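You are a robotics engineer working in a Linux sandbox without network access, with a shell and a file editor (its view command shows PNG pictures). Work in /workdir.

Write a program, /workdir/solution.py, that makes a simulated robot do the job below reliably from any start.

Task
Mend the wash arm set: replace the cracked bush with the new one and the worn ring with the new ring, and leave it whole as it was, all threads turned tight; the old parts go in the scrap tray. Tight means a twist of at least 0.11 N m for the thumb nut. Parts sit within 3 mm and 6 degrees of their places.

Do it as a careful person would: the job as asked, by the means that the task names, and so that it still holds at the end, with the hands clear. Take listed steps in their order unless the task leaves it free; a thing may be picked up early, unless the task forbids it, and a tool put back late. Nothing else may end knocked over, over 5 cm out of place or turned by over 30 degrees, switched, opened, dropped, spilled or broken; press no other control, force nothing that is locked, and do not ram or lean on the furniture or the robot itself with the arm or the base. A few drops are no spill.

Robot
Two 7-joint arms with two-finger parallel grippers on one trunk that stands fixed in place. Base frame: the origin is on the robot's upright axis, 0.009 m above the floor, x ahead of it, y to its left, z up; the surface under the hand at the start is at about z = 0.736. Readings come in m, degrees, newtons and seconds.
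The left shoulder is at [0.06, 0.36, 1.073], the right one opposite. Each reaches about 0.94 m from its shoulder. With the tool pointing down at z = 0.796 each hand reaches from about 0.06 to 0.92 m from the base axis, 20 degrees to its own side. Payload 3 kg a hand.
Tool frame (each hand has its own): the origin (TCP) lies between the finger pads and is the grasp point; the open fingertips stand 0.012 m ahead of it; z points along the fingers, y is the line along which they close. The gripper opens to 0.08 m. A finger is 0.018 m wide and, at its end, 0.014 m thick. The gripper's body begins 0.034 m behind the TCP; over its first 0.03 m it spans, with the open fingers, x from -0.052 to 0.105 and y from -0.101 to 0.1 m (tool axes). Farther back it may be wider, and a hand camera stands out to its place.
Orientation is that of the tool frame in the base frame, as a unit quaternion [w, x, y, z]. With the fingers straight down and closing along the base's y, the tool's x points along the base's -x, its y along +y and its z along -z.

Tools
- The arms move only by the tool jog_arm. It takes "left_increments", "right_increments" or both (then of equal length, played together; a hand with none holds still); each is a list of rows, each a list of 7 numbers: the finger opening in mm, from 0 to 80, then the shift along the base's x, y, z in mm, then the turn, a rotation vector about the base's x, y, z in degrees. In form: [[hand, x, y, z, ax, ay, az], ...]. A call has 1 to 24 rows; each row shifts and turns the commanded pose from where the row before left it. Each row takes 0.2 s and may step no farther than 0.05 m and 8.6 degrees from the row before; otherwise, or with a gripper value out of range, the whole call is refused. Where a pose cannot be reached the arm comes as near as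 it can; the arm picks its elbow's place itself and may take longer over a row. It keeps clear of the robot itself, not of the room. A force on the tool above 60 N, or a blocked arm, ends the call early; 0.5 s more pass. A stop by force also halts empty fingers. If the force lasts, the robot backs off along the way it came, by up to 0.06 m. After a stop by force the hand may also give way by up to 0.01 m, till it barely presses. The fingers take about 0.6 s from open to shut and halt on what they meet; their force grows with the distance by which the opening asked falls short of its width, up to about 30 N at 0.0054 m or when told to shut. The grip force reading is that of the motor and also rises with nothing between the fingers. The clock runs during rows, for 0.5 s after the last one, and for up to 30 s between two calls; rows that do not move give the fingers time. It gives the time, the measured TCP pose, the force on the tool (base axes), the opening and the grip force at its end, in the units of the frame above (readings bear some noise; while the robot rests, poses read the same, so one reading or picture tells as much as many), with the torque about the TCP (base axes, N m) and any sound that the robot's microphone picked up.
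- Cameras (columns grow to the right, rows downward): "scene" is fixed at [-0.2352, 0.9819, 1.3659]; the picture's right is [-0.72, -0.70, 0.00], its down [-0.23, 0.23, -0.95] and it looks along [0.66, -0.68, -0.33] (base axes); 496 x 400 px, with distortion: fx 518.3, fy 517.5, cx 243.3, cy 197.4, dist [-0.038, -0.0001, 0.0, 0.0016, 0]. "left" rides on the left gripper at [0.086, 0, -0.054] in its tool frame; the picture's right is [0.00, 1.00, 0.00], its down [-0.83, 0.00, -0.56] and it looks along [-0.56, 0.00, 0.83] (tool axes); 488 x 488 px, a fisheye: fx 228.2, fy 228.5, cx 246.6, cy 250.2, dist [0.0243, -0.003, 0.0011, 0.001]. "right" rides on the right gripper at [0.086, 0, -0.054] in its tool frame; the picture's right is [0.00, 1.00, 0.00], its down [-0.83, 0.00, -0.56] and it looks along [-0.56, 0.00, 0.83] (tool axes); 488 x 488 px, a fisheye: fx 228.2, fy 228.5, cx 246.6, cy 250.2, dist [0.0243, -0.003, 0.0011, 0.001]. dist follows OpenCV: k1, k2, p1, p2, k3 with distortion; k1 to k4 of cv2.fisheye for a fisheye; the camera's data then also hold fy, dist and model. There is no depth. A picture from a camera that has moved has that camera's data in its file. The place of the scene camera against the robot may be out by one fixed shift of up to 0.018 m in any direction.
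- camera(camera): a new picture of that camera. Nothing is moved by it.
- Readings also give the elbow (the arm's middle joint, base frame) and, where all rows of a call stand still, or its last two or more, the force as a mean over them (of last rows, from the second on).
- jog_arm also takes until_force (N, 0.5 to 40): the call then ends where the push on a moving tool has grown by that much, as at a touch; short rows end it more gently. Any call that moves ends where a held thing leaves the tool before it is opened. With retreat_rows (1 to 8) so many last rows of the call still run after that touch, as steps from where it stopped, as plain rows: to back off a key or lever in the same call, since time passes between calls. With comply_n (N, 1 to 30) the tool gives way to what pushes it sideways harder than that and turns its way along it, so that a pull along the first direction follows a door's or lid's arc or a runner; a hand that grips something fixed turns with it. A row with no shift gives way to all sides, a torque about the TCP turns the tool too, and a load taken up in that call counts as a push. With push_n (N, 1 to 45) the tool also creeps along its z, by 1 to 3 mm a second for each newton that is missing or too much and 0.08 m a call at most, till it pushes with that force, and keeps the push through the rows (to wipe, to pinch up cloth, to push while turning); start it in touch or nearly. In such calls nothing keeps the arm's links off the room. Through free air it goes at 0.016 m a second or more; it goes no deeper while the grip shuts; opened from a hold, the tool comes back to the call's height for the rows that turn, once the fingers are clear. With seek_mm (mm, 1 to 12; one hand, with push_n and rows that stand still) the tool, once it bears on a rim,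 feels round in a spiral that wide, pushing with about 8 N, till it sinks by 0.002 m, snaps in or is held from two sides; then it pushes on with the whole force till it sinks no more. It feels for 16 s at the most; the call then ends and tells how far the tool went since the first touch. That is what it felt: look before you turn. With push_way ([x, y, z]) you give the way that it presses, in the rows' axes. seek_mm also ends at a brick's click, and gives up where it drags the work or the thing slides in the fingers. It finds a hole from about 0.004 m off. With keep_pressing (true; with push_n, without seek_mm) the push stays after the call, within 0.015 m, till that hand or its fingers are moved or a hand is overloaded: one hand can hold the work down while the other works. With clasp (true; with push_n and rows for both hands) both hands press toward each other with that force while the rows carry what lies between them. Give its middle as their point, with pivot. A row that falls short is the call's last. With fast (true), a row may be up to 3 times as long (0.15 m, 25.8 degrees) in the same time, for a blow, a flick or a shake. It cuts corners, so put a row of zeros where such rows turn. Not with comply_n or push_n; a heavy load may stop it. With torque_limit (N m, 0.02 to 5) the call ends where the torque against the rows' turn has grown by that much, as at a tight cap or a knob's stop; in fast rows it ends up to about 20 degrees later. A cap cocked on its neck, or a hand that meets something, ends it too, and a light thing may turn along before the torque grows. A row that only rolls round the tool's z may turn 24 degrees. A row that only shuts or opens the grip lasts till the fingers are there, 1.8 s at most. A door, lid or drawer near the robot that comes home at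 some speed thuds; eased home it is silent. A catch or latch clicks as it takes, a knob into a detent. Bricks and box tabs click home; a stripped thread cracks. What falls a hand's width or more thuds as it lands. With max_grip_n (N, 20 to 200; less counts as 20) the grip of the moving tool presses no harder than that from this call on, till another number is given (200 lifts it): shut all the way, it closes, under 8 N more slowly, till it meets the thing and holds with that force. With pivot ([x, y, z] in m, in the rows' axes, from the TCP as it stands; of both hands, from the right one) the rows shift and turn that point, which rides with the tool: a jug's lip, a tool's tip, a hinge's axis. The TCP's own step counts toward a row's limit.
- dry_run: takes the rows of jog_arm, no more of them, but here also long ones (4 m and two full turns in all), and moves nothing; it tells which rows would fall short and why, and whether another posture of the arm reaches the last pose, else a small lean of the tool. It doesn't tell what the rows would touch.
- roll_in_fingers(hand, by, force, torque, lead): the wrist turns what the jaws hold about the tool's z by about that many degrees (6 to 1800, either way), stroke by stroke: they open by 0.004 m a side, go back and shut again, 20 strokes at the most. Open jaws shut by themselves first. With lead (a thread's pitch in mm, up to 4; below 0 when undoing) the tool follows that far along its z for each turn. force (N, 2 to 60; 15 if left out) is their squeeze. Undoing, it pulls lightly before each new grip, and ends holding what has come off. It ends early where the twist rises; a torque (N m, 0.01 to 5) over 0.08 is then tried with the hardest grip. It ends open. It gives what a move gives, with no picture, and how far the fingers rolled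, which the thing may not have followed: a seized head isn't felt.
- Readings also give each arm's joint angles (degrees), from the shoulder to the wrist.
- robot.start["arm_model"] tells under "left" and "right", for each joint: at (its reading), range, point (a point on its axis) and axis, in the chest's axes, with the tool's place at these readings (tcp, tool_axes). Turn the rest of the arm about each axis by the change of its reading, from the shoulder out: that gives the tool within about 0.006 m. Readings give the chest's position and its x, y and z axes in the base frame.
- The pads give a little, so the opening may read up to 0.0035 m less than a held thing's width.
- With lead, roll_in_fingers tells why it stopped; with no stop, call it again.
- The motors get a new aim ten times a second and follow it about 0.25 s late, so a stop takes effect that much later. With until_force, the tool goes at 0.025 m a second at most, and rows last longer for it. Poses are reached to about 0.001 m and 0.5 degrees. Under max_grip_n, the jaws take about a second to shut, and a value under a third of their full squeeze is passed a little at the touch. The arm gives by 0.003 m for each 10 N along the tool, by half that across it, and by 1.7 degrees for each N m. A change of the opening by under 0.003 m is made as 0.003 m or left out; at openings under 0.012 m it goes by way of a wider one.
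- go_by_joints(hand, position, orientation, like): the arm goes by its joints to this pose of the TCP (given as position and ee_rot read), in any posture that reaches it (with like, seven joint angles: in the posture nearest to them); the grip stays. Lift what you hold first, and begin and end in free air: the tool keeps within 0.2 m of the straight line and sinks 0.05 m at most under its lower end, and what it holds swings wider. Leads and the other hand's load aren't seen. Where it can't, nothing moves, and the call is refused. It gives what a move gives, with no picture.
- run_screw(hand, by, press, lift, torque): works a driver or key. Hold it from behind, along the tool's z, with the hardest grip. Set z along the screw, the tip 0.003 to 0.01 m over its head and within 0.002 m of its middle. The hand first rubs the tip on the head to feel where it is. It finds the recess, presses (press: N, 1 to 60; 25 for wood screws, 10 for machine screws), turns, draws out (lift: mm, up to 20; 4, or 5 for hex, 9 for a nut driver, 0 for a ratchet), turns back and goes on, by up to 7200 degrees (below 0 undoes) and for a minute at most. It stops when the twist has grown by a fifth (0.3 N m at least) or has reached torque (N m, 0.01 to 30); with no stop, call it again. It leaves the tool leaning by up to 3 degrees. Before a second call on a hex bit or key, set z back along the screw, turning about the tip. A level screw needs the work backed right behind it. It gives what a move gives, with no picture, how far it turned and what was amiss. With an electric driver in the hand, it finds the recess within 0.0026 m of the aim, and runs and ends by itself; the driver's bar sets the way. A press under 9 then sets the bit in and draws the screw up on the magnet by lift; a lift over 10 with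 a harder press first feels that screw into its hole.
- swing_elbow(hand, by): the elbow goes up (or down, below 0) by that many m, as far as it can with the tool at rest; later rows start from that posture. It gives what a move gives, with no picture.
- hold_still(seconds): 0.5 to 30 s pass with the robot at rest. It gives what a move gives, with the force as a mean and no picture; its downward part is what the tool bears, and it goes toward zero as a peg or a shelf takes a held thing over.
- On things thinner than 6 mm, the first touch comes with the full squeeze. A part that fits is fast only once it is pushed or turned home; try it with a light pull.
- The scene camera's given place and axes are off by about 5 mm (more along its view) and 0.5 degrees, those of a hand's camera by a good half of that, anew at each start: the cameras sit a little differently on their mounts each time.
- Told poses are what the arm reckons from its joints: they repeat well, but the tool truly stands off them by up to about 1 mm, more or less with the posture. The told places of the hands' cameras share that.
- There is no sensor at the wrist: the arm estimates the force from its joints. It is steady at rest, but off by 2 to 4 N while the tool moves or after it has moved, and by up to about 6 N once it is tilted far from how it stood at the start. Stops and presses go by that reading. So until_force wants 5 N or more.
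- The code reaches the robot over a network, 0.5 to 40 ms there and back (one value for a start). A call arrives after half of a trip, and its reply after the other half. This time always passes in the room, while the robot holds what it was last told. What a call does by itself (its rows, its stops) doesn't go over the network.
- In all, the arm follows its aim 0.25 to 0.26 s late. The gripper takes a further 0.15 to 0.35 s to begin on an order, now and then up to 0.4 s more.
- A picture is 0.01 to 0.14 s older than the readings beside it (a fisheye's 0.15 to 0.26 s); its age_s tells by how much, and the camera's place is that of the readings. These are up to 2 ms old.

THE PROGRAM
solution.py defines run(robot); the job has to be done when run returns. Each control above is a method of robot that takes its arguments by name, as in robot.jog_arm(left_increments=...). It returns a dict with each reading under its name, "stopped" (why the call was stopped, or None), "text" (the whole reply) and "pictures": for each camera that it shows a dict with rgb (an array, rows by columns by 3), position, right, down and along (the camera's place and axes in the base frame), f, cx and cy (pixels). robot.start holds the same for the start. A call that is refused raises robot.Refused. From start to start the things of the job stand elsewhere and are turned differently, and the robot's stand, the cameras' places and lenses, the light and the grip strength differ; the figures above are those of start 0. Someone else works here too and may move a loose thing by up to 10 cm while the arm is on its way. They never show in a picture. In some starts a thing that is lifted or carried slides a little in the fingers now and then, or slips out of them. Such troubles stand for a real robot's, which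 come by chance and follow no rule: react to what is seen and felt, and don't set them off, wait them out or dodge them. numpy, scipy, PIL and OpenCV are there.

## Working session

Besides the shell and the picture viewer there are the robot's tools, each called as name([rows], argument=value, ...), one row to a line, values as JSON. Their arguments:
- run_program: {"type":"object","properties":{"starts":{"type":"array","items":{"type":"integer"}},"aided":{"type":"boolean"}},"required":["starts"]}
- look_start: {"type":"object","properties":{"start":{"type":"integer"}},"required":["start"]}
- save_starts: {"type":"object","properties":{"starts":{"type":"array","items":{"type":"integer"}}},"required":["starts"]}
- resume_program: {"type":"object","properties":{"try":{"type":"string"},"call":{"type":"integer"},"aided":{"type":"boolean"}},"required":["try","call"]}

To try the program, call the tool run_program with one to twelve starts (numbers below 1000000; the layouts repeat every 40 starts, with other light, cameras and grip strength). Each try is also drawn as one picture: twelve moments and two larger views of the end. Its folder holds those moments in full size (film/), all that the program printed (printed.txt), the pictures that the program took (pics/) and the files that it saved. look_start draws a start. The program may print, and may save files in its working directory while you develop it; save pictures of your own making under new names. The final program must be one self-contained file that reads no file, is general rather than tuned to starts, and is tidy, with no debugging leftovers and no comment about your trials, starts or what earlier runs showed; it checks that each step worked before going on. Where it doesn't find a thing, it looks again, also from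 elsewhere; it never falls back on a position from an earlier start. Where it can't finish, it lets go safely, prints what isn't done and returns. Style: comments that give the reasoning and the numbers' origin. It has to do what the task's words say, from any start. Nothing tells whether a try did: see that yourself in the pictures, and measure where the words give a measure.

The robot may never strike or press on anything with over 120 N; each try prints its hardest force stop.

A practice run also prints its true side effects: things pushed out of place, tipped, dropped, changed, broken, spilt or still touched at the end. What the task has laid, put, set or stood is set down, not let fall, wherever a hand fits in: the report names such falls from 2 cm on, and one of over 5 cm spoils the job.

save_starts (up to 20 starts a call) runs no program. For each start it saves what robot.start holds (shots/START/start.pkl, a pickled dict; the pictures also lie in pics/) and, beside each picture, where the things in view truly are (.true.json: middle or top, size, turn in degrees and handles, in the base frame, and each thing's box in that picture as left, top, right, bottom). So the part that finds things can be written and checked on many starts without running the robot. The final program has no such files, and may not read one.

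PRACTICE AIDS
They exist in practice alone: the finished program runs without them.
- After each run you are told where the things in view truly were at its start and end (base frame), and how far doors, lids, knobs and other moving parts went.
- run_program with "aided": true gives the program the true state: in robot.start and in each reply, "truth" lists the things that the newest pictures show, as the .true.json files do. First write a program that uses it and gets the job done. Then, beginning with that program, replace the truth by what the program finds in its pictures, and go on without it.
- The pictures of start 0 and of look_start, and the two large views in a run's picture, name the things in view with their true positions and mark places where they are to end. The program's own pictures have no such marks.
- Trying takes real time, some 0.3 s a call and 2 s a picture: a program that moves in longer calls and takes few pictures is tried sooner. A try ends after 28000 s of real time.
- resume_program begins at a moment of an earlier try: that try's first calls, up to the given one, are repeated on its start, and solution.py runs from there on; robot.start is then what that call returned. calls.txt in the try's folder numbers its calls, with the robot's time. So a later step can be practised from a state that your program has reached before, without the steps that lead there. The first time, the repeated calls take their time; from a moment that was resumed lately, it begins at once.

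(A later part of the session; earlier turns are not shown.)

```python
    base = rectangle(74.3, 58.8, 12.4)      # the plate's top face, inside its bevel
    return Thing("stand", lambda eye: base, [block(75, 60, 0, 13), post(14, 0, 40), post(8, 0, 133)],
                 rectangle(66, 50, 12.4, 12)[:, :3], (0.02, -0.06, 0.1))


def make_tray():
    rim = rectangle(65, 50, 30)
    walls = [Solid((-65, y, 0), (65, y + 4, 30)) for y in (-50, 46)]
    walls += [Solid((x, -50, 0), (x + 4, 50, 30)) for x in (-65, 61)]
    return Thing("scrap tray", lambda eye: rim, walls, rectangle(58, 43, 30, 12)[:, :3], (0.72, -0.12, -0.5))


BOARD = np.array([175, 440])    # half sizes of the green board; its x points away from the robot
BOARD_THICKNESS = 6
BOARD_COLOUR = (-0.39, -0.29)   # its logs of red and blue to green where grey things look grey
TRAY_FLOOR = 4
# Other things stand behind the board and beside it, so the hand keeps out of there.
OFF_LIMITS = [Solid((178, -250, 0), (500, 250, 280)), Solid((-100, -800, 0), (300, -435, 150))]


# ---------------------------------------------------------------------------------
# Vision
# ---------------------------------------------------------------------------------

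def sample(image, pixels):
    pixels = np.asarray(pixels, np.float32)
    values = cv2.remap(image, pixels.reshape(len(pixels), -1, 2), None, cv2.INTER_LINEAR)
    return values.reshape(pixels.shape[:-1] + image.shape[2:])


def gradients(image):
    return cv2.Scharr(image, -1, 1, 0) / 32, cv2.Scharr(image, -1, 0, 1) / 32


def edge_directions(log_image, blur):
    """Each pixel's edge direction as cosine and sine of twice its angle.

    Contrast beyond 3 % a pixel counts no more, so that faint edges weigh as much as
    glaring ones, and grain next to nothing.
    """
    gx, gy = gradients(log_image)
    tensor = np.dstack([(gy * gy - gx * gx).sum(2), -2 * (gx * gy).sum(2), (gx * gx + gy * gy).sum(2)])
    tensor = cv2.GaussianBlur(tensor, (0, 0), blur)
    return tensor[..., :2] / (tensor[..., 2:] + 0.03 ** 2)


def doubled(directions):
    angle = 2 * np.arctan2(directions[..., 1], directions[..., 0])
    return np.stack([np.cos(angle), np.sin(angle)], -1)


def is_green(log_colours):
    red, green, blue = np.moveaxis(log_colours, -1, 0)
    return (green - red > 0.14) & (green - blue > 0.1) & (green > np.log(45))


class View:
    """A picture from a hand's camera. mount corrects the camera's told place, in tool axes."""

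    def __init__(self, picture, tool, opening, mount):
        self.lens, self.tool, self.opening = picture, tool, opening
        axes = np.column_stack([picture["right"], picture["down"], picture["along"]])
        self.told = tool.inverse() @ Pose(1000 * np.asarray(picture["position"]), axes)
        self.set_mount(mount)
        image = cv2.GaussianBlur(np.asarray(picture["rgb"], np.float32), (0, 0), 0.7)
        self.gradients = gradients(image)
        self.log = np.log(image + 5)
        # Exposure and colour cast change from picture to picture; the board is the reference.
        green = self.log[is_green(self.log)]
        self.grey = (np.median(green, 0) - np.insert(BOARD_COLOUR, 1, 0) if len(green) > 2000
                     else np.log([140.0] * 3))

    def set_mount(self, mount):
        self.mount, self.camera = mount, self.tool @ mount @ self.told

    def project(self, points):
        lens, seen = self.lens, self.camera.local(points)
        off_axis = np.hypot(seen[..., 0], seen[..., 1]) + 1e-9
        angle = np.arctan2(off_axis, seen[..., 2])
        scale = angle * np.polyval([*lens["dist"][::-1], 1], angle ** 2) / off_axis
        return seen[..., :2] * scale[..., None] * (lens["f"], lens["fy"]) + (lens["cx"], lens["cy"])

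    def sees(self, points, blockers=()):
        """Which points lie in the image circle, behind neither the hand nor a (pose, solids)."""
        pixels, size = self.project(points), len(self.log)
        seen = (apart(pixels, (self.lens["cx"], self.lens["cy"])) < 0.52 * size)
        seen &= (abs(pixels - size / 2) < size / 2 - 4).all(-1)
        for pose, solids in [(self.tool, hand_solids(self.opening)), *blockers]:
            eye, local = pose.local(self.camera.p), pose.local(points[seen])
            seen[seen] = ~np.any([solid.hides(eye, local) for solid in solids], 0)
        return seen

    def likeness(self, log_colours, colour):
        """From 0 to 1. Strong colours vary more with the light, and brightness most."""
        red, green, blue = np.moveaxis(log_colours - self.grey, -1, 0)
        spread = np.append(0.13 + 0.3 * np.abs(colour[:2]), 0.45)
        off = (np.stack([red - green, blue - green, green], -1) - colour) / spread
        return np.exp(-0.5 * (off ** 2).sum(-1))

    def nearest_edges(self, points, directions, reach):
        """For each model point the best edge within reach pixels: its pixel, normal and weight."""
        pixels = self.project(points)
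        normals = (self.project(points + 0.1 * directions) - pixels)[:, ::-1] * (-1, 1)
        normals /= np.linalg.norm(normals, axis=1, keepdims=True) + 1e-12
        offsets = np.arange(-reach - 0.5, reach + 0.6, 0.5)
        across = pixels[:, None] + offsets[:, None] * normals[:, None]
        slope = sum(sample(g, across) * normals[:, None, k, None] for k, g in enumerate(self.gradients))
        slope = cv2.GaussianBlur(np.linalg.norm(slope, axis=-1), (3, 1), 0)
        before, at, after = slope[:, :-2], slope[:, 1:-1], slope[:, 2:]
        peaks = at * ((at > before) & (at >= after)) * np.exp(-(offsets[1:-1] / reach) ** 2)
        best = np.arange(len(points)), peaks.argmax(1)
        before, at, after, found = before[best], at[best], after[best], peaks[best] > 0
        offset = offsets[best[1] + 1] + found * 0.25 * (before - after) / np.minimum(before - 2 * at + after, -1e-6)
        # Grain makes slopes of 1 to 2 grey levels a pixel.
        return pixels + offset[:, None] * normals, normals, found * at ** 2 / (at ** 2 + 2.5 ** 2)

    def plan(self, centre, radius, cell):
        """A level square of points round centre, the colours seen there and which are seen."""
        axis = np.arange(-(radius // cell), radius // cell + 1) * cell
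        points = centre + np.dstack([*np.meshgrid(axis, axis), np.zeros((len(axis),) * 2)])
        seen = cv2.resize(np.float32(self.sees(points[::3, ::3])), points.shape[:2]) > 0.9
        return points, sample(self.log, self.project(points)), seen

    def candidates(self, thing, centre, radius, count=4):
        """Likely poses of an upright thing within radius of centre, at centre's height.

        The picture is flattened onto the level of the thing's upper side. There it
        looks the same wherever it lies, so one template of edges and colour finds it.
        """
        cell, level = 2.0, thing.patch[0, 2]
        edges = thing.outline(np.array([0.1, 0, 1000]))
        edges = edges[abs(edges[:, 2] - level) < 7]
        rim = int(np.hypot(*edges[:, :2].T).max() / cell) + 1
        points, colours, seen = self.plan(centre + level * UP, radius + rim * cell, cell)
        layers = np.dstack([edge_directions(colours, 0.7), self.likeness(colours, thing.colour)])
        layers = np.float32(layers * seen[..., None])
        yaws = np.arange(0, 180, 2.0) if thing.long else [self.tool.yaw]
        scores = []
        for yaw in yaws:
            template, axes = np.zeros((2 * rim + 1, 2 * rim + 1, 3), np.float32), turn(z=yaw)
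            x, y = np.rint(edges[:, :3] @ axes.T / cell).astype(int).T[:2] + rim
            np.add.at(template[..., :2], (y, x), doubled(edges[:, 3:] @ axes.T) / len(edges))
            x, y = np.rint(thing.patch @ axes.T / cell).astype(int).T[:2] + rim
            np.add.at(template[..., 2], (y, x), 0.6 / len(x))
            scores.append(cv2.matchTemplate(layers, template, cv2.TM_CCORR))
        score, best_yaw, points = np.max(scores, 0), np.argmax(scores, 0), points[rim:-rim, rim:-rim]
        poses = []
        for _ in range(count):
            at = np.unravel_index(score.argmax(), score.shape)
            poses.append(upright(points[at] - level * UP, yaws[best_yaw[at]]))
            score[apart(points, points[at]) < 12] = -1
        return poses


class Fit(NamedTuple):
    pose: Pose
    match: float      # the share of the visible outline that lies on an edge
    visible: float    # the share of the outline that is in view


def fit(views, outline, pose, play, solids=(), blockers=(), reaches=(8, 5, 3, 2), mount_play=(0,) * 6):
    """Move an outline onto the edges in the views.

    play is the expected error of pose, as three shifts and three turns in its own axes;
    0 fixes one. mount_play frees the views' mount in the same way. solids are the
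    thing's own, which hide parts of its outline. Each round looks for edges in a
    narrower band, and edges that disagree with the rest lose their weight.
    """
    play, mounts = np.array([*play, *mount_play], float), [view.mount for view in views]
    free, state, pairs = np.flatnonzero(play), np.zeros(12), []

    def misses(state):
        placed = pose.nudged(state[:6])
        for view, mount in zip(views, mounts):
            view.set_mount(mount.nudged(state[6:]))
        return np.concatenate([((view.project(placed.world(points)) - pixels) * normals).sum(1)
                               for view, points, pixels, normals, _ in pairs])

    for reach in reaches:
        placed, pairs, shares = pose.nudged(state[:6]), [], []
        for view in views:
            edges = outline(placed.local(view.camera.p))
            seen = view.sees(placed.world(edges[:, :3]), [*blockers, *([(placed, solids)] if solids else [])])
            shares.append(seen.mean())
            if seen.sum() > 12:
                points, directions = edges[seen, :3], edges[seen, 3:] @ placed.R.T
                pairs.append((view, points, *view.nearest_edges(placed.world(points), directions, reach)))
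        if not pairs:
            return Fit(placed, 0, 0)
        strength, miss = np.concatenate([pair[-1] for pair in pairs]), misses(state)
        slopes = np.column_stack([(misses(state + 0.05 * np.eye(12)[k]) - miss) / 0.05 for k in free])
        step = np.zeros(len(free))
        for scale in np.geomspace(reach / 2, max(0.5, reach / 6), 6):
            weighted = slopes.T * strength / (1 + ((miss + slopes @ step) / scale) ** 2) ** 2
            step = -np.linalg.solve(weighted @ slopes + np.diag(play[free] ** -2),
                                    weighted @ miss + state[free] / play[free] ** 2)
        state[free] += step
        miss = misses(state)
    return Fit(pose.nudged(state[:6]), np.mean(strength * np.exp(-miss ** 2)), np.mean(shares))


def sight_fingers(view):
    """Where the fingers appear to be, as a nudge of the tool, or None if they can't be made out.

    The camera sits up to 8 mm off its told place. The fingers are always in the picture
    and their true place is known, so they tell that error.
    """
    edges = finger_outline(view.opening)
    shifts = grid(np.arange(-9, 10, 3), np.arange(-9, 10), np.arange(-9, 10)) @ turn(y=36).T  # x along the view
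    points = view.tool.world(edges[:, :3] + shifts[:, None])
    pixels = view.project(points)
    expected = doubled(view.project(points + 0.1 * edges[:, 3:] @ view.tool.R.T) - pixels)
    agreement = (sample(edge_directions(view.log, 1.3), pixels) * expected).sum(-1).mean(1)
    guess = view.tool @ Pose(shifts[agreement.argmax()])
    opening, view.opening = view.opening, 1000     # the fingers are not in their own way
    found = fit([view], lambda eye: edges, guess, (3, 3, 3, 0.3, 0, 0.3), reaches=(4, 3, 2))
    view.opening = opening
    seen = view.tool.inverse() @ found.pose
    return np.append(seen.p, turn_vector(seen.R)) if found.match > 0.7 else None


def find_board(views, height):
    """The board's pose (origin in the middle of its top), from a rough height; or None."""
    green = False
    for view in views:
        points, colours, seen = view.plan(np.array([650, 0, height]), 750, 5)
        green = green | (seen & is_green(colours))
    green = cv2.morphologyEx(np.uint8(green), cv2.MORPH_OPEN, np.ones((3, 3)))
    count, labels, stats, _ = cv2.connectedComponentsWithStats(green)
    edges, fits = rectangle(*BOARD, 0, 12), []
    for label in 1 + np.argsort(-stats[1:, cv2.CC_STAT_AREA])[:2]:
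        middle, _, angle = cv2.minAreaRect(np.float32(points[labels == label][:, :2]))
        fits.append(fit(views, lambda eye: edges, upright((*middle, height), wrap(angle, 90)),
                        (20, 20, 20, 0, 0, 5), reaches=(16, 12, 8, 5, 3)))
    best = max(fits, key=lambda found: found.match, default=None)
    return best.pose if best and best.match > 0.35 else None


# ---------------------------------------------------------------------------------
# Motion
# ---------------------------------------------------------------------------------

@dataclass(frozen=True)
class Aim:
    """A place of the TCP. Upright, the camera looks along yaw; lean lifts the camera's side."""
    p: np.ndarray
    yaw: float
    lean: float = 0

    @property
    def tool(self):
        return Pose(self.p, turn(z=self.yaw) @ turn(y=self.lean + 180))

    def at(self, z):
        return replace(self, p=np.append(self.p[:2], z))

    def raised(self, by):
        return self.at(self.p[2] + by)


class Hand:
    """One arm: its latest readings, what it holds, and its moves."""

    def __init__(self, robot, side):
        self.robot, self.side = robot, side
        self.sign = 1 if side == "left" else -1
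        self.shoulder = np.array([60.0, 360 * self.sign, 0])
        self.jaws = 80            # the opening asked for
        self.part = None          # what it holds
        self.hold = None          # that part's pose in tool axes
        self.resting = False
        self.mount = Pose()
        self.sightings = []       # of the fingers, for the mount
        self.read(robot.start)

    def read(self, reply):
        w, x, y, z = reply[f"{self.side}_ee_rot"]
        self.tool = Pose(1000 * np.array(reply[f"{self.side}_position"]), Rotation.from_quat([x, y, z, w]).as_matrix())
        self.opening = 1000 * reply[f"{self.side}_opening"]
        self.stopped = reply.get("stopped") or ""
        if self.part:
            self.part.pose = self.tool @ self.hold
            if self.opening < self.part.width - 6:     # the pads give by 3.5 at most
                part, self.part = self.part, None
                raise Mishap(f"the {part.name} slipped out of the fingers")

    def yaw_at(self, p, roll):
        """The yaw at p with the wrist rolled so far from the arm's line; it rolls from -219 to 109."""
        out = p - self.shoulder
        return np.degrees(np.arctan2(out[1], out[0])) + self.sign * roll

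    @property
    def aim(self):
        middle = self.yaw_at(self.tool.p, -55)
        yaw = middle + wrap(self.tool.yaw - middle)
        x, _, z = turn(z=-yaw) @ self.tool.R[:, 2]
        return Aim(self.tool.p, yaw, np.degrees(np.arctan2(-x, -z)))

    def view(self, picture):
        """A picture of this hand's camera as a View; the first few also calibrate the mount."""
        view = View(picture, self.tool, self.opening, Pose())
        if len(self.sightings) < 4 and self.opening > 50:
            sighting = sight_fingers(view)
            if sighting is not None:
                self.sightings.append(sighting)
                self.mount = Pose().nudged(np.median(self.sightings, 0)).inverse()
        view.set_mount(self.mount)
        return view

    def look(self):
        time.sleep(SETTLE)
        return self.view(self.robot.camera(camera=self.side)["pictures"][self.side])

    def rows(self, route, step, swing):
        """Rows through the aims of a route, none longer than step or turning more than swing."""
        rows, start, last = [], self.aim, self.tool
        for end in route:
            count = 1 + int(max(np.linalg.norm(end.p - start.p) / step,
                                np.hypot(end.yaw - start.yaw, end.lean - start.lean) / swing,
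                                np.linalg.norm(turn_vector(start.tool.R @ last.R.T)) / 0.5))
            askew = turn_vector(last.R @ start.tool.R.T)
            for share in np.arange(1, count + 1) / count:
                tool = Aim(start.p + share * (end.p - start.p), start.yaw + share * (end.yaw - start.yaw),
                           start.lean + share * (end.lean - start.lean)).tool
                tool.R = turn(*(1 - share) * askew) @ tool.R
                rows.append([self.jaws, *(tool.p - last.p), *turn_vector(tool.R @ last.R.T)])
                last = tool
            start = end
        return np.array(rows).tolist()

    def can_reach(self, route):
        rows = self.rows(route, 200, 30)
        reply = self.robot.dry_run(**{f"{self.side}_increments": rows[:24]})
        return "every row is in reach" in reply["text"]

    def jog(self, rows, **options):
        self.resting = False
        self.read(self.robot.jog_arm(**{f"{self.side}_increments": np.array(rows, float).tolist()}, **options))

    def go(self, *route, step=42):
        """Through free air."""
        rows = self.rows(route, step, 8)
        for first in range(0, len(rows), 24):
            self.jog(rows[first:first + 24])
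            if self.stopped:
                raise Mishap(f"the {self.side} hand was stopped: {self.stopped}")
        if np.linalg.norm(self.tool.p - route[-1].p) > 5:
            raise Mishap(f"the {self.side} hand fell short")

    def feel(self, *route, force=TOUCH):
        """Slowly, up to a touch. Tells whether there was one."""
        self.jog(self.rows(route, 20, 4), until_force=force)
        return bool(self.stopped)

    def set_jaws(self, opening):
        self.jaws = opening
        self.jog([[opening, 0, 0, 0, 0, 0, 0]])

    def grasp(self, part):
        self.set_jaws(0)
        if not -4 < self.opening - part.width < 2:
            raise Mishap(f"the jaws shut to {self.opening:.0f} mm, not on the {part.name}")
        self.take(part)

    def take(self, part):
        """Note that the part is held. The jaws centre what they grip by its middle."""
        pose = part.pose if part.long else part.pose.nudged((0, 0, 0, 0, 0, self.tool.yaw - part.pose.yaw))
        if abs(wrap(pose.yaw - self.tool.yaw)) > 90:
            pose = pose.nudged((0, 0, 0, 0, 0, 180))
        self.part, self.hold = part, self.tool.inverse() @ pose
        if not part.back:
            self.hold.p[1] = 0

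    def release(self, room):
        part, self.part = self.part, None
        self.set_jaws(part.width + room)

    def roll(self, opening, by, rise, **options):
        """Set the jaws, then roll about the upright, in rows of the 24 degrees allowed for that."""
        self.jaws, count = opening, int(abs(by) / 23.9) + 1
        self.jog([[opening, 0, 0, 0, 0, 0, 0]] + [[opening, 0, 0, rise / count, 0, 0, by / count]] * count, **options)


# ---------------------------------------------------------------------------------
# The work place: where things are, and where there is room
# ---------------------------------------------------------------------------------

class Bench:
    def __init__(self, board):
        self.board = board
        self.stand, self.tray = make_stand(), make_tray()
        self.nut, self.rinse_arm, self.wash_arm = make_nut(), make_rinse_arm(), make_wash_arm()
        self.old_bush = make_bush("cracked bush", (0.24, -0.5, -0.1))
        self.old_ring = make_ring("worn ring", (0.09, -0.4, 0.15))
        self.new_bush = make_bush("new bush", (0, 0, 0.4))
        self.new_ring = make_ring("new ring", (-0.38, 0.35, -0.15))
        self.things = [self.stand, self.tray, self.nut, self.rinse_arm, self.wash_arm,
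                       self.old_bush, self.old_ring, self.new_bush, self.new_ring]
        self.stack = []           # the parts on the spindle, from the foot up

    def floor(self, p):
        """The height of the tray's floor, the board or the table under p."""
        if self.in_tray(p):
            return self.board.p[2] + TRAY_FLOOR
        return self.board.p[2] - BOARD_THICKNESS * (abs(self.board.local(p)[:2]) > BOARD).any()

    def in_tray(self, p):
        return bool(self.tray.pose) and (abs(self.tray.pose.local(p)[:2]) < (55, 40)).all()

    def seat(self, part):
        return self.stand.pose @ Pose(part.seat * UP)

    def move_stand(self, pose):
        for part in self.stack:
            part.pose = pose @ self.stand.pose.inverse() @ part.pose
        self.stand.pose = pose

    def blockers(self, *but):
        return [(thing.pose, thing.solids) for thing in self.things if thing.pose and thing not in but]

    def gap(self, points, blockers):
        """The least distance of points to the blockers and to what is off limits."""
        return min(solid.gap(upright(pose.p, pose.yaw).local(points))
                   for pose, solids in [*blockers, (self.board, OFF_LIMITS)] for solid in solids)

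    def confirm(self, view, thing, guesses, play):
        """The best fit from any of the guesses that agrees in edges and colour, or None."""
        best, best_score, blockers = None, 0, self.blockers(thing)
        for guess in guesses:
            found = fit([view], thing.outline, guess, play, thing.solids, blockers)
            patch = found.pose.world(thing.patch)
            patch = patch[view.sees(patch, blockers)]
            if found.visible > 0.3 and len(patch):
                likeness = view.likeness(sample(view.log, view.project(patch)), thing.colour).mean()
                score = found.match + 0.3 * likeness
                if found.match > 0.4 and likeness > 0.25 and score > best_score:
                    best, best_score = found.pose, score
        return best

    def locate(self, view, thing, radius=130):
        """Update a thing that stands on the board or the table; tells whether it was found.

        It is sought where it was, then within radius: it may have been moved by 100.
        """
        if isinstance(thing, Part):
            # Small parts may lie tipped on the board's edge.
            play = (5, 5, 2, 2, 2, 5) if thing.long else (5, 5, 2, 8, 8, 0)
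        else:
            play = (5, 5, 0, 0, 0, 5)
        pose = thing.pose and self.confirm(view, thing, [thing.pose], play)
        if not pose:
            centre = np.append((thing.pose or self.board).p[:2], self.board.p[2])
            guesses = view.candidates(thing, centre, radius)
            if isinstance(thing, Part):
                for guess in guesses:
                    ray = guess.world(thing.patch.mean(0)) - view.camera.p
                    guess.p += ray * (self.floor(guess.p) - guess.p[2]) / ray[2]
            pose = self.confirm(view, thing, guesses, play)
        if pose and thing is self.stand:
            # Either end of the stand will do as its x; keep to the one it had.
            yaw = (thing.pose or pose).yaw
            self.move_stand(upright(pose.p, yaw + wrap(pose.yaw - yaw, 180)))
        elif pose:
            thing.pose = pose
        return bool(pose)

    def locate_on_spindle(self, view, part, heights):
        """Update a part that is on the spindle, with its foot at about one of the heights."""
        yaws = [0, -8, 8, -16, 16] if part.long else [0]
        turned = wrap(part.pose.yaw - self.stand.pose.yaw, 180)
        guesses = [self.stand.pose @ upright(height * UP, turned + yaw) for height in heights for yaw in yaws]
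        # The bores have 1 mm of play on the spindle.
        pose = self.confirm(view, part, guesses, (0.5, 0.5, 2, 0, 0, 5 * part.long))
        if pose and apart(pose.p, self.stand.pose.p) < 6:
            part.pose = pose
            return True
        return False

    def refresh(self, view, *but):
        """Keep up with all that lies in plain view."""
        for thing in self.things:
            if thing.pose and thing not in self.stack and thing not in but:
                if view.sees(thing.pose.world(thing.patch), self.blockers(thing, *self.stack)).mean() > 0.8:
                    self.locate(view, thing)


# ---------------------------------------------------------------------------------
# The job
# ---------------------------------------------------------------------------------

class Job:
    def __init__(self, robot):
        self.robot = robot
        self.hands = [Hand(robot, "left"), Hand(robot, "right")]
        self.bench = None
        self.main = None          # the hand that works at the spindle

    def steps(self):
        return [
            ("find the set, the new parts and the tray", self.survey),
            ("take the thumb nut off", lambda: self.lay_aside(self.bench.nut)),
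            ("take the rinse arm off", lambda: self.lay_aside(self.bench.rinse_arm)),
            ("put the worn ring in the tray", lambda: self.scrap(self.bench.old_ring)),
            ("take the wash arm off", lambda: self.lay_aside(self.bench.wash_arm)),
            ("put the cracked bush in the tray", lambda: self.scrap(self.bench.old_bush)),
            ("fit the new bush", lambda: self.mount(self.bench.new_bush)),
            ("lay the new ring ready", lambda: self.lay_ready(self.bench.new_ring)),
            ("put the wash arm back", lambda: self.mount(self.bench.wash_arm)),
            ("fit the new ring", lambda: self.mount(self.bench.new_ring)),
            ("put the rinse arm back", lambda: self.mount(self.bench.rinse_arm)),
            ("screw the thumb nut on tight", lambda: self.mount(self.bench.nut)),
            ("check that the rinse arm is still in line", lambda: self.line_up(self.bench.rinse_arm)),
        ]

    # ----- getting about

    @property
    def carry(self):
        return self.bench.board.p[2] + CARRY

    def along_board(self, hand):
        """The yaw at which the hand's camera is on its own side and looks along the board."""
        return self.bench.board.yaw - 90 * hand.sign

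    def route(self, hand, aim):
        """Up, over and to the aim at carrying height or above."""
        start, aim = hand.aim, aim.at(max(aim.p[2], self.carry))
        route = [start.at(self.carry)] if start.p[2] < self.carry - 3 else []

        def drawn_in(point):
            # Upright, the tool reaches 800; leaning it has to start well inside that.
            out = (point.p - hand.shoulder) * min(1, 700 / apart(point.p, hand.shoulder))
            return Aim(hand.shoulder + out, point.yaw).at(self.carry + 10)

        if start.lean > LEAN / 2 > aim.lean:
            route.append(drawn_in(start))
        elif start.lean < LEAN / 2 < aim.lean:
            route.append(drawn_in(aim))
        elif hand.part and hand.part.long and abs(aim.yaw - start.yaw) > 10:
            route.append(replace(start.at(self.carry), yaw=aim.yaw))     # swing it where it lay
        return route + [aim]

    def rest(self, hand):
        """Out to the hand's own side, 300 over the board, clear of the work and the other arm."""
        if not hand.resting:
            hand.go(*self.route(hand, Aim(np.array([400, 530 * hand.sign, self.carry + 134]), 0)))
            hand.resting = True

    def travel(self, hand, aim):
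        for other in self.hands:
            if other is not hand:
                self.rest(other)
        hand.go(*self.route(hand, aim))

    def first_in_reach(self, options):
        """The first (hand, aim, ...) that the arm can follow all the way down to, or None."""
        for option in options:
            hand, aim = option[:2]
            for other in self.hands:
                if other is not hand:
                    self.rest(other)
            if hand.can_reach(self.route(hand, aim) + [aim]):
                return option
        return None

    # ----- looking

    def survey(self):
        views = [hand.view(self.robot.start["pictures"][hand.side]) for hand in self.hands]
        for x in (500, 620, 400, None):
            # The table is told to be at about 736; the fit finds the board's true height.
            board = find_board(views, 750)
            if board:
                self.bench = bench = Bench(board)
                views.sort(key=lambda view: apart(view.camera.p, board.p))
                if any(bench.locate(view, bench.stand, 300) for view in views):
                    break
            if x is None:
                raise Stuck("the board with the stand is not to be seen")
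            for hand in self.hands:
                hand.go(Aim(np.array([x, 220 * hand.sign, 1080]), 0))
            views = [hand.look() for hand in self.hands]
        bench.stack = [bench.old_bush, bench.wash_arm, bench.old_ring, bench.rinse_arm, bench.nut]
        for part in bench.stack:
            part.pose = bench.seat(part)
        self.main = min(self.hands, key=lambda hand: apart(hand.shoulder, bench.stand.pose.p))
        views = self.calibrate() + views
        for thing in (bench.tray, bench.new_bush, bench.new_ring):
            if not any(bench.locate(view, thing, 480) for view in views):
                self.search(thing)

    def calibrate(self):
        """Look at the whole set from three sides, for its height and the turn of the camera's mount.

        The bores have 1 mm of play. The fingers tell the camera's place well enough for
        that, but not its pitch, which shows when opposite views have to agree.
        """
        bench, hand, views = self.bench, self.main, []
        stand, nut = bench.stand, bench.nut
        for _ in range(ATTEMPTS):
            before = stand.pose
            yaw = [bench.board.yaw, self.along_board(hand), self.stroke_ends()[0]][len(views)]
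            ahead = 0 if views else -70
            self.travel(hand, Aim(before.p + bench.board.R @ (ahead, 0, CARRY - ahead), yaw))
            view = hand.look()
            if not bench.locate(view, stand):
                self.search(stand)
            views = views + [view] if apart(before.p, stand.pose.p) < (5 if views else 30) else []
            if len(views) == 3:
                break
        else:
            raise Stuck("the stand does not stay in its place")

        def outline(eye):
            return np.vstack([stand.outline(eye), nut.outline(eye - nut.seat * UP) + (0, 0, nut.seat, 0, 0, 0)])

        found = fit(views, outline, stand.pose, (3, 3, 5, 0, 0, 2), blockers=bench.blockers(stand, nut),
                    reaches=(10, 8, 5, 3, 2), mount_play=(0.1, 0.1, 0.1, 0.3, 0.3, 0.3))
        if found.match < 0.5 or not hand.sightings:
            raise Stuck("the views of the set do not agree")
        hand.mount, hand.sightings = views[-1].mount, hand.sightings * 4
        bench.board.p[2] = found.pose.p[2]
        bench.move_stand(found.pose)
        return views

    def search(self, thing):
        """Look for a thing from one place after another, beginning near where it was."""
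        bench = self.bench
        spots = list(bench.board.world(grid([-180, -20], [-250, 0, 250], [CARRY + 50])))
        if thing.pose:
            spots.sort(key=lambda spot: apart(spot, thing.pose.p))
        for roll in (0, -90):
            for spot in spots:
                hand = min(self.hands, key=lambda hand: apart(hand.shoulder, spot) + 150 * hand.resting)
                aim = Aim(spot, bench.board.yaw + roll * hand.sign)
                if self.first_in_reach([(hand, aim)]):
                    self.travel(hand, aim)
                    if bench.locate(hand.look(), thing, 480):
                        return
        raise Stuck(f"the {thing.name} is not to be found")

    def look_at_stand(self, hand):
        view = hand.look()
        if not self.bench.locate(view, self.bench.stand):
            raise Mishap("the stand is not where it was")
        return view

    def check_hold(self, hand, view):
        """Measure the held part in the fingers: between flat pads it can only slide and pitch."""
        part = hand.part
        play = (3, 0.3, 3, 0.5, 8, 1.5 * part.long)
        tipped = [hand.tool @ Pose(sink * UP, turn(y=pitch)) @ hand.hold
                  for pitch in (0, -8, 8, -16, 16) for sink in (0, 4)]
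        pose = self.bench.confirm(view, part, tipped, play)
        if pose:
            part.pose, hand.hold = pose, hand.tool.inverse() @ pose
        return bool(pose)

    def recover(self, part):
        """After a mishap: lay down what is still held, draw back and find the part again."""
        bench = self.bench
        hand = next((hand for hand in self.hands if not hand.resting), self.main)
        if hand.part:
            self.lift(hand)
            self.lay_down(hand, self.main, part.lean)
            return
        hand.set_jaws(max(hand.jaws, part.width + 12))
        hand.go(hand.aim.at(max(self.carry, hand.tool.p[2])))
        view = hand.look()
        if not bench.locate(view, bench.stand) and apart(part.pose.p, bench.stand.pose.p) < 60:
            self.search(bench.stand)
        if part in bench.stack:
            bench.stack.remove(part)
        if apart(part.pose.p, bench.stand.pose.p) < 60:
            self.travel(self.main, Aim(bench.stand.pose.p, self.along_board(self.main)))
            view = self.look_at_stand(self.main)
            if bench.locate_on_spindle(view, part, np.arange(part.seat, 135, 6)):
                bench.stack.append(part)
                return
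        part.pose = upright((*part.pose.p[:2], bench.floor(part.pose.p)), part.pose.yaw)
        if not bench.locate(view, part):
            self.search(part)

    # ----- choosing grips and places

    def grips(self, hand, part, pose, lean, room, blockers):
        """Aims at which the hand holds the part at pose, as (cost, aim), the best first.

        room is how much wider than the part the jaws will open there.
        """
        if lean:
            # The leaning tool has to point outward, and the wrist is at its limit straight out.
            yaws = hand.yaw_at(pose.p, np.array([-135, -150, -120, -165, -195, -210, -180, -105]))
            costs = np.arange(len(yaws)) / 4
        elif part.long:
            held = hand.part.pose.yaw - hand.tool.yaw if hand.part else 0
            yaws, costs = [self.along_board(hand) + wrap(pose.yaw - held - self.along_board(hand), 180)], [0]
        else:
            yaws = self.along_board(hand) + np.arange(-180, 181, 15)
            yaws = yaws[abs(yaws - hand.yaw_at(pose.p, -55)) < 135]
            costs = abs(yaws - (self.along_board(hand) if hand is self.main else 0)) / 90
        if hand.part and abs(hand.aim.lean - lean) < 5:
            offset = hand.hold.p
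        else:
            # Leaning, the TCP stays 3 short of the bore, which keeps the palm 10 off the spindle.
            offset = Aim(np.zeros(3), 0, lean).tool.local((-3 if lean else part.back, 0, -part.grip))
        options = []
        for yaw, cost in zip(yaws, costs):
            aim = Aim(pose.p - Aim(pose.p, yaw, lean).tool.R @ offset, yaw, lean)
            if 300 < apart(aim.p, hand.shoulder) < (900 if lean else 820):
                gap = self.bench.gap(aim.tool.world(hand_points(part.width + room)), blockers)
                if gap > MARGIN:
                    options.append((cost + max(0, 12 - gap) / 4, aim))
        return sorted(options, key=lambda option: option[0])

    def spindle_grips(self, part, pose):
        """Aims for a part on the spindle; the grips are made to clear the stand and the stack."""
        blockers = self.bench.blockers(part, self.bench.stand, *self.bench.stack)
        return [aim for _, aim in self.grips(self.main, part, pose, part.lean, 20, blockers)]

    def with_arms_on(self, part):
        """The blockers as they will be when the part's turn comes to go on the spindle."""
        bench = self.bench
        return bench.blockers(part) + [(bench.seat(arm), arm.solids)
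                                       for arm in (bench.wash_arm, bench.rinse_arm) if arm.seat < part.seat]

    def free_places(self, hand, taker, lean):
        """Yields (hand, aim) to lay the held part on the board, where taker can grip it at that lean."""
        bench, part = self.bench, hand.part
        body = np.vstack([solid.points() for solid in part.solids])
        inside = BOARD - abs(body[:, 1::-1]).max(0) - 2
        spots = bench.board.world(grid(np.arange(-inside[0], 80, 12), np.arange(-inside[1], inside[1], 20), [0]))
        stretch = np.maximum(apart(spots, hand.shoulder), apart(spots, taker.shoulder))
        costs = apart(spots, part.pose.p) + apart(spots, bench.stand.pose.p) + 5 * np.maximum(0, stretch - 720)
        if part is bench.nut:           # the strip before the stand is the only one long enough for the arms
            costs += 1000 * (abs(bench.board.local(spots)[:, 1]) < 260)
        if part is bench.rinse_arm:     # and the thin arm leaves room there for the wide one
            costs += 6 * bench.board.local(spots)[:, 0]
        now, later = bench.blockers(part), self.with_arms_on(part)
        for wanted in (30, 18, 8):      # 30 lets a finger in between it and its neighbours
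            for spot in spots[np.argsort(costs)][np.sort(costs) < np.inf][stretch[np.argsort(costs)] < 785]:
                pose = upright(spot, bench.board.yaw + 90)
                if bench.gap(pose.world(body), later) > wanted and self.grips(taker, part, pose, lean, 20, later):
                    for _, aim in self.grips(hand, part, pose, LEAN * (hand.aim.lean > LEAN / 2), 12, now)[:2]:
                        yield hand, aim

    def tray_places(self, hand):
        """(hand, aim) to lay the held part in the tray, the best first."""
        bench, part = self.bench, hand.part
        body, blockers, options = part.solids[0].points(), bench.blockers(part), []
        for x, y in grid(np.arange(-36, 37, 12), [-12, 0, 12]):
            pose = bench.tray.pose @ Pose((x, y, TRAY_FLOOR))
            gap = bench.gap(pose.world(body), blockers)
            if gap > MARGIN:
                # The ring comes first and goes to one end, so that the bush has room.
                cost = max(0, 10 - gap) / 4 - (abs(x) / 10 if part is bench.old_ring else 0)
                options += [(cost + more, aim) for more, aim in self.grips(hand, part, pose, 0, 8, blockers)[:1]]
        return [(hand, aim) for _, aim in sorted(options, key=lambda option: option[0])[:6]]

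    # ----- gripping and setting down

    def reach_for(self, part):
        """Bring the main hand's open jaws round a part on the spindle."""
        bench, hand = self.bench, self.main
        option = self.first_in_reach((hand, aim) for aim in self.spindle_grips(part, part.pose))
        if not option:
            raise Stuck(f"the {part.name} on the spindle is out of reach")
        aim, before = option[1], part.pose
        hand.jaws = part.width + 20
        self.travel(hand, aim)
        view = self.look_at_stand(hand)
        bench.refresh(view, bench.stand)
        if apart(before.p, part.pose.p) > 10:
            raise Mishap("the stand has been moved")
        if not bench.locate_on_spindle(view, part, [part.pose.p[2] - bench.board.p[2]]):
            raise Mishap(f"the {part.name} is not seen on the spindle")
        if abs(part.pose.p[2] - bench.seat(part).p[2]) < 4:
            part.pose.p = bench.seat(part).p
        aim = min(self.spindle_grips(part, part.pose), key=lambda new: abs(new.yaw - aim.yaw), default=aim)
        self.descend(hand, aim, 10)

    def descend(self, hand, aim, slowly):
        """Straight down to a grip, feeling the way over the last stretch."""
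        above = [aim.at(hand.tool.p[2])] if apart(aim.p, hand.tool.p) > 2 else []
        hand.go(*above, aim.raised(slowly), step=25)
        if hand.feel(aim) and hand.tool.p[2] > aim.p[2] + 3:
            raise Mishap("the hand met something on its way down")

    def lift(self, hand):
        """Raise the held part to carrying height; along the spindle so gently that the stand stays."""
        part, stand = hand.part, self.bench.stand.pose
        if apart(part.pose.p, stand.p) < 10:
            for _ in range(3):
                clear = hand.aim.raised(max(1, stand.p[2] + 124 - part.pose.p[2]))    # past the shaft, 121 high
                if not hand.feel(clear, force=12):
                    break
            else:
                hand.release(12)
                raise Mishap(f"the {part.name} binds on the spindle")
        hand.go(hand.aim.at(self.carry), step=30)

    def pick_up(self, part, taker, lean):
        """Take a part from wherever it is, by taker at that lean if it can; gives the hand that has it."""
        bench = self.bench
        if part in bench.stack:
            if part is bench.nut:
                self.unscrew()
            else:
                self.reach_for(part)
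                self.main.grasp(part)
            bench.stack.remove(part)
            self.lift(self.main)
            return self.main

        other, blockers = self.hands[taker is self.hands[0]], bench.blockers(part)
        ways = [(taker, lean)] * (part.pose.tilt < 8) + [(taker, 0), (other, 0), (taker, LEAN), (other, LEAN)]
        option = self.first_in_reach(
            (hand, aim, room) for hand, lean in dict.fromkeys(ways) if not (lean and part.long) for room in (20, 10)
            for _, aim in self.grips(hand, part, part.pose, lean, room, blockers)[:5])
        if not option:
            raise Stuck(f"neither hand can get at the {part.name}")
        hand, aim, room = option
        hand.jaws = part.width + room
        self.travel(hand, aim)
        for height in (None, CLOSE_LOOK):
            if height:
                hand.go(aim.raised(height), step=30)
            view, before = hand.look(), part.pose
            if not height:
                bench.refresh(view, part)
            if not bench.locate(view, part) or apart(before.p, part.pose.p) > 15:
                raise Mishap(f"the {part.name} is not where it was")
            if part.pose.tilt < 5 and abs(part.pose.p[2] - bench.floor(part.pose.p)) < 2:
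                flat = upright((*part.pose.p[:2], bench.floor(part.pose.p)), part.pose.yaw)
                part.pose = bench.confirm(view, part, [flat], (3, 3, 0.3, 0, 0, 3 * part.long)) or flat
            aims = [new for _, new in self.grips(hand, part, part.pose, aim.lean, room, bench.blockers(part))]
            aim = next((new for new in aims if abs(new.yaw - aim.yaw) < 7), None)
            if not aim:
                raise Mishap(f"the way to the {part.name} has changed")
        self.descend(hand, aim, part.height + 2)
        hand.grasp(part)
        self.lift(hand)
        return hand

    def set_down(self, hand, aim, room):
        """Lower the held part till it stands, and let go."""
        part = hand.part
        sag = np.ptp((np.vstack([solid.points() for solid in part.solids]) @ part.pose.R.T)[:, 2]) - part.height
        hand.go(aim.raised(14 + sag), step=30)
        for _ in range(2):      # the first stop may come from the force estimate's own error
            if hand.feel(aim.raised(-8)) and hand.tool.p[2] < aim.p[2] + 4 + sag:
                break
        else:
            raise Mishap(f"the {part.name} did not come to stand at the height expected")
        hand.release(room)
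        part.pose = upright((*part.pose.p[:2], self.bench.floor(part.pose.p)), part.pose.yaw)
        hand.go(aim.at(self.carry))
        if not self.bench.locate(hand.look(), part):
            raise Mishap(f"the {part.name} is not where it was laid")

    def carry_to(self, hand, places, room):
        """Set the held part down at the first of places(); tells whether any was in reach."""
        bench, part = self.bench, hand.part
        for _ in range(ATTEMPTS):
            option = self.first_in_reach(option for option, _ in zip(places(), range(30)))
            if not option:
                return False
            self.travel(hand, option[1])
            view, before = hand.look(), bench.blockers(part)
            self.check_hold(hand, view)
            bench.refresh(view, part)
            if all(apart(old.p, new.p) < 2 + apart(new.p, hand.tool.p) / 25
                   for (old, _), (new, _) in zip(before, bench.blockers(part))):
                foot = bench.floor(part.pose.p)
                self.set_down(hand, option[1].at(hand.tool.p[2] + foot - part.pose.p[2]), room)
                return True
        raise Stuck("things do not stay in their places")

    def lay_down(self, hand, taker, lean):
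        if not self.carry_to(hand, lambda: self.free_places(hand, taker, lean), 12):
            raise Stuck(f"there is no room to lay the {hand.part.name} down")

    def thread(self, part):
        """Lower the held part over the spindle till it bears; tells whether its hold allowed that."""
        bench, hand = self.bench, self.main
        # The nut bears on the start of its thread, 8 over its seat.
        foot = part.seat + 8 * (part is bench.nut)

        def seated(yaw):
            aims = self.spindle_grips(part, bench.stand.pose @ Pose(foot * UP))
            if part is bench.nut:
                aim = Aim(bench.stand.pose.p + foot * UP, self.stroke_ends()[1])
                aims = [replace(aim, p=aim.p - aim.tool.R @ hand.hold.p)]
            return aims if yaw is None else min(aims, key=lambda aim: abs(aim.yaw - yaw))

        option = self.first_in_reach((hand, aim) for aim in seated(None))
        if not option:
            raise Stuck("the spindle is out of reach")
        aim = option[1]
        # The shaft's tapered end guides a bore that is up to 1.5 off; so much apart are the further tries.
        for miss in [(0, 0, 0)] * 2 + list(circle(1.5, 0, 6)[:, :3]):
            # From right above, the wash arm's blade would hide the stand.
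            aside = bench.board.R @ (-60 * bool(part.back), 0, 0)
            self.travel(hand, replace(aim, p=aim.p + aside))
            if not self.check_hold(hand, self.look_at_stand(hand)) or part.pose.tilt > 4:
                return False
            before, aim = aim, seated(aim.yaw)
            if apart(before.p, aim.p) > 10:
                continue
            down = replace(aim, p=aim.p + miss)
            hand.go(down.at(self.carry), down.raised(137 - foot), step=25)      # the stud ends at 133
            hand.feel(down.raised(-3))
            if part.pose.p[2] < bench.board.p[2] + 115 and hand.tool.p[2] > down.p[2] + 2.5:
                hand.feel(replace(down, p=hand.tool.p).at(down.p[2] - 3), force=12)   # on the shaft, but rubbing
            if hand.tool.p[2] < down.p[2] + 2.5:
                return True
            self.lift(hand)
        return False

    # ----- the nut

    def stroke_ends(self):
        """The yaws between which the wrist works the nut, the clockwise end first."""
        middle = self.main.yaw_at(self.bench.stand.pose.p, -55)
        return middle - STROKE / 2, middle + STROKE / 2

    def straddle_nut(self, yaw):
        """Measure stand and nut, and centre the open jaws on it; gives its height over its seat."""
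        bench, hand, nut = self.bench, self.main, self.bench.nut
        before = bench.stand.pose
        view = self.look_at_stand(hand)
        if apart(before.p, bench.stand.pose.p) > 5:
            raise Mishap("the stand has moved")
        if not bench.locate_on_spindle(view, nut, [nut.pose.p[2] - bench.board.p[2]]):
            raise Mishap("the thumb nut is not seen on the spindle")
        aim = Aim(bench.stand.pose.p, yaw).at(nut.pose.p[2] + nut.grip)
        if hand.tool.p[2] > aim.p[2] + 10:
            self.descend(hand, aim, 16)
        elif apart(aim.p, hand.tool.p) > 0.6 or abs(aim.p[2] - hand.tool.p[2]) > 1.5:
            hand.go(aim)
        return nut.pose.p[2] - bench.seat(nut).p[2]

    def unscrew(self):
        """Turn the nut off its thread, in long strokes, and end holding it."""
        bench, hand, nut = self.bench, self.main, self.bench.nut
        start, stand_yaw = self.stroke_ends()[0], bench.stand.pose.yaw
        hand.jaws = nut.width + 12
        self.travel(hand, Aim(bench.stand.pose.p, start))
        # The first stroke is short, to see that the nut gives before the loose stand does.
        for by in [20] + [STROKE] * 16:
            risen = self.straddle_nut(start)
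            if abs(wrap(bench.stand.pose.yaw - stand_yaw)) > 12:
                raise Stuck("the stand turns along with the thumb nut")
            hand.roll(0, by, PITCH * by / 360)
            if abs(hand.opening - nut.width) > 4:
                raise Mishap("the jaws did not shut on the thumb nut")
            # The thread is 7.5 long. Near its end, a pull far under the stand's weight tells.
            gripped = hand.aim
            if risen > 5.8:
                if not hand.feel(gripped.raised(5), force=6):
                    nut.pose = upright(hand.tool.p - nut.grip * UP, hand.tool.yaw)
                    hand.take(nut)
                    return
                hand.go(gripped)
            hand.roll(nut.width + 12, start - hand.aim.yaw, 0)
        raise Stuck("the thumb nut does not come off")

    def screw_on(self):
        """Run the nut down its thread and tighten it."""
        bench, hand, nut = self.bench, self.main, self.bench.nut
        start = self.stroke_ends()[1]
        if hand.part:
            # It bears on the stud; half a mm more presses it into the thread with 2 N.
            hand.roll(0, -STROKE, -PITCH * STROKE / 360 - 0.5)
            hand.part = None
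            hand.roll(nut.width + 12, start - hand.aim.yaw, 0)
        else:
            hand.jaws = nut.width + 12
            self.travel(hand, Aim(bench.stand.pose.p, start))
        # Long strokes stop too late for a thread that comes tight, so they end 0.7 over the seat.
        for _ in range(14):
            by = min(STROKE, (self.straddle_nut(start) - 0.7) / PITCH * 360)
            if by < 60:
                break
            hand.roll(0, -by, -PITCH * by / 360, torque_limit=0.3)
            hand.roll(nut.width + 12, start - hand.aim.yaw, 0)
        else:
            raise Stuck("the thumb nut does not run down its thread")
        for _ in range(4):
            hand.read(self.robot.roll_in_fingers(hand=hand.side, by=360, force=30, torque=TIGHT, lead=PITCH))
            tight = "rose to the torque" in hand.stopped
            hand.set_jaws(nut.width + 12)
            hand.go(replace(hand.aim, lean=0))
            if self.straddle_nut(hand.aim.yaw) < 1.5 and tight:
                return
        raise Stuck("the thumb nut does not come tight in its seat")

    # ----- the steps

    def persist(self, part, attempt):
        """Repeat attempt() till it tells that the part has arrived, recovering from mishaps."""
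        upset = False
        for _ in range(ATTEMPTS):
            try:
                if upset:
                    self.recover(part)
                upset = False
                if attempt():
                    return
            except Mishap as mishap:
                print(f"Trying again: {mishap}.")
                upset = True
        raise Stuck(f"the {part.name} has not arrived after {ATTEMPTS} attempts")

    def lay_aside(self, part):
        def attempt():
            if part in self.bench.stack or self.bench.in_tray(part.pose.p):
                self.lay_down(self.pick_up(part, self.main, 0), self.main, 0)
            return True

        self.persist(part, attempt)

    def lay_ready(self, part):
        """Move a part that the main hand could not grip once the arms below it are on."""
        def attempt():
            grips = self.grips(self.main, part, part.pose, part.lean, 20, self.with_arms_on(part))
            if not self.first_in_reach((self.main, aim) for _, aim in grips[:3]):
                self.lay_down(self.pick_up(part, self.main, part.lean), self.main, part.lean)
            return True

        self.persist(part, attempt)

    def scrap(self, part):
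        bench = self.bench

        def attempt():
            if not bench.in_tray(part.pose.p):
                # Only the upright hand fits into the tray.
                taker = min(self.hands, key=lambda hand: apart(hand.shoulder, bench.tray.pose.p))
                hand = self.pick_up(part, taker, 0)
                if hand.aim.lean > LEAN / 2 or not self.carry_to(hand, lambda: self.tray_places(hand), 8):
                    self.lay_down(hand, taker, 0)
            return bench.in_tray(part.pose.p)

        self.persist(part, attempt)

    def mount(self, part):
        bench, main = self.bench, self.main

        def attempt():
            if part not in bench.stack or (part is not bench.nut and not self.is_seated(part)):
                hand = self.pick_up(part, main, part.lean)
                if hand is not main or abs(hand.aim.lean - part.lean) > 5 or not self.thread(part):
                    self.lay_down(hand, main, part.lean)
                    return False
                bench.stack.append(part)
                if part is not bench.nut:
                    main.release(14)
            if part is bench.nut:
                self.screw_on()
            main.go(main.aim.at(self.carry), step=30)
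            if not bench.locate_on_spindle(self.look_at_stand(main), part, [part.seat]):
                raise Mishap(f"the {part.name} is not seen in its seat")
            return self.is_seated(part)

        self.persist(part, attempt)
        if part.long:
            self.line_up(part)

    def is_seated(self, part):
        return abs(part.pose.p[2] - self.bench.seat(part).p[2]) < 3

    def line_up(self, arm):
        """Turn an arm on the spindle till it lies along the stand, to half the 6 degrees allowed."""
        bench, hand = self.bench, self.main

        def attempt():
            if not bench.locate_on_spindle(self.look_at_stand(hand), arm, [arm.seat]):
                raise Mishap(f"the {arm.name} is not seen in its seat")
            if abs(wrap(arm.pose.yaw - bench.stand.pose.yaw, 180)) < 3:
                return True
            self.reach_for(arm)
            hand.grasp(arm)
            axis, start, off = bench.stand.pose.p, hand.aim, wrap(bench.stand.pose.yaw - arm.pose.yaw, 180)
            hand.feel(*(Aim(axis + turn(z=by) @ (start.p - axis), start.yaw + by) for by in np.linspace(0, off, 5)[1:]))
            hand.release(14)
            hand.go(hand.aim.at(self.carry), step=30)
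            return False

        self.persist(arm, attempt)

    def withdraw(self):
        """Set down whatever is held, by touch, and take both hands away."""
        for hand in self.hands:
            try:
                if hand.part:
                    hand.feel(hand.aim.at(self.bench.board.p[2]))
                    hand.release(12)
            except Mishap as mishap:
                print(f"While letting go: {mishap}.")
            if self.bench and not hand.resting:
                if hand.jaws == 0:
                    hand.set_jaws(min(80, hand.opening + 12))
                try:
                    self.rest(hand)
                except Mishap as mishap:
                    print(f"While drawing back: {mishap}.")


def run(robot):
    job = Job(robot)
    steps = job.steps()
    try:
        while steps:
            steps[0][1]()
            steps.pop(0)
        print("Done: the set is whole and tight, and the old parts are in the tray.")
    except (Stuck, Mishap, robot.Refused) as trouble:
        print(f"Stopped: {trouble}. Not done: {'; '.join(name for name, _ in steps)}.")
    job.withdraw()
```

```text
New file created successfully at /workdir/dev/sol.py
```

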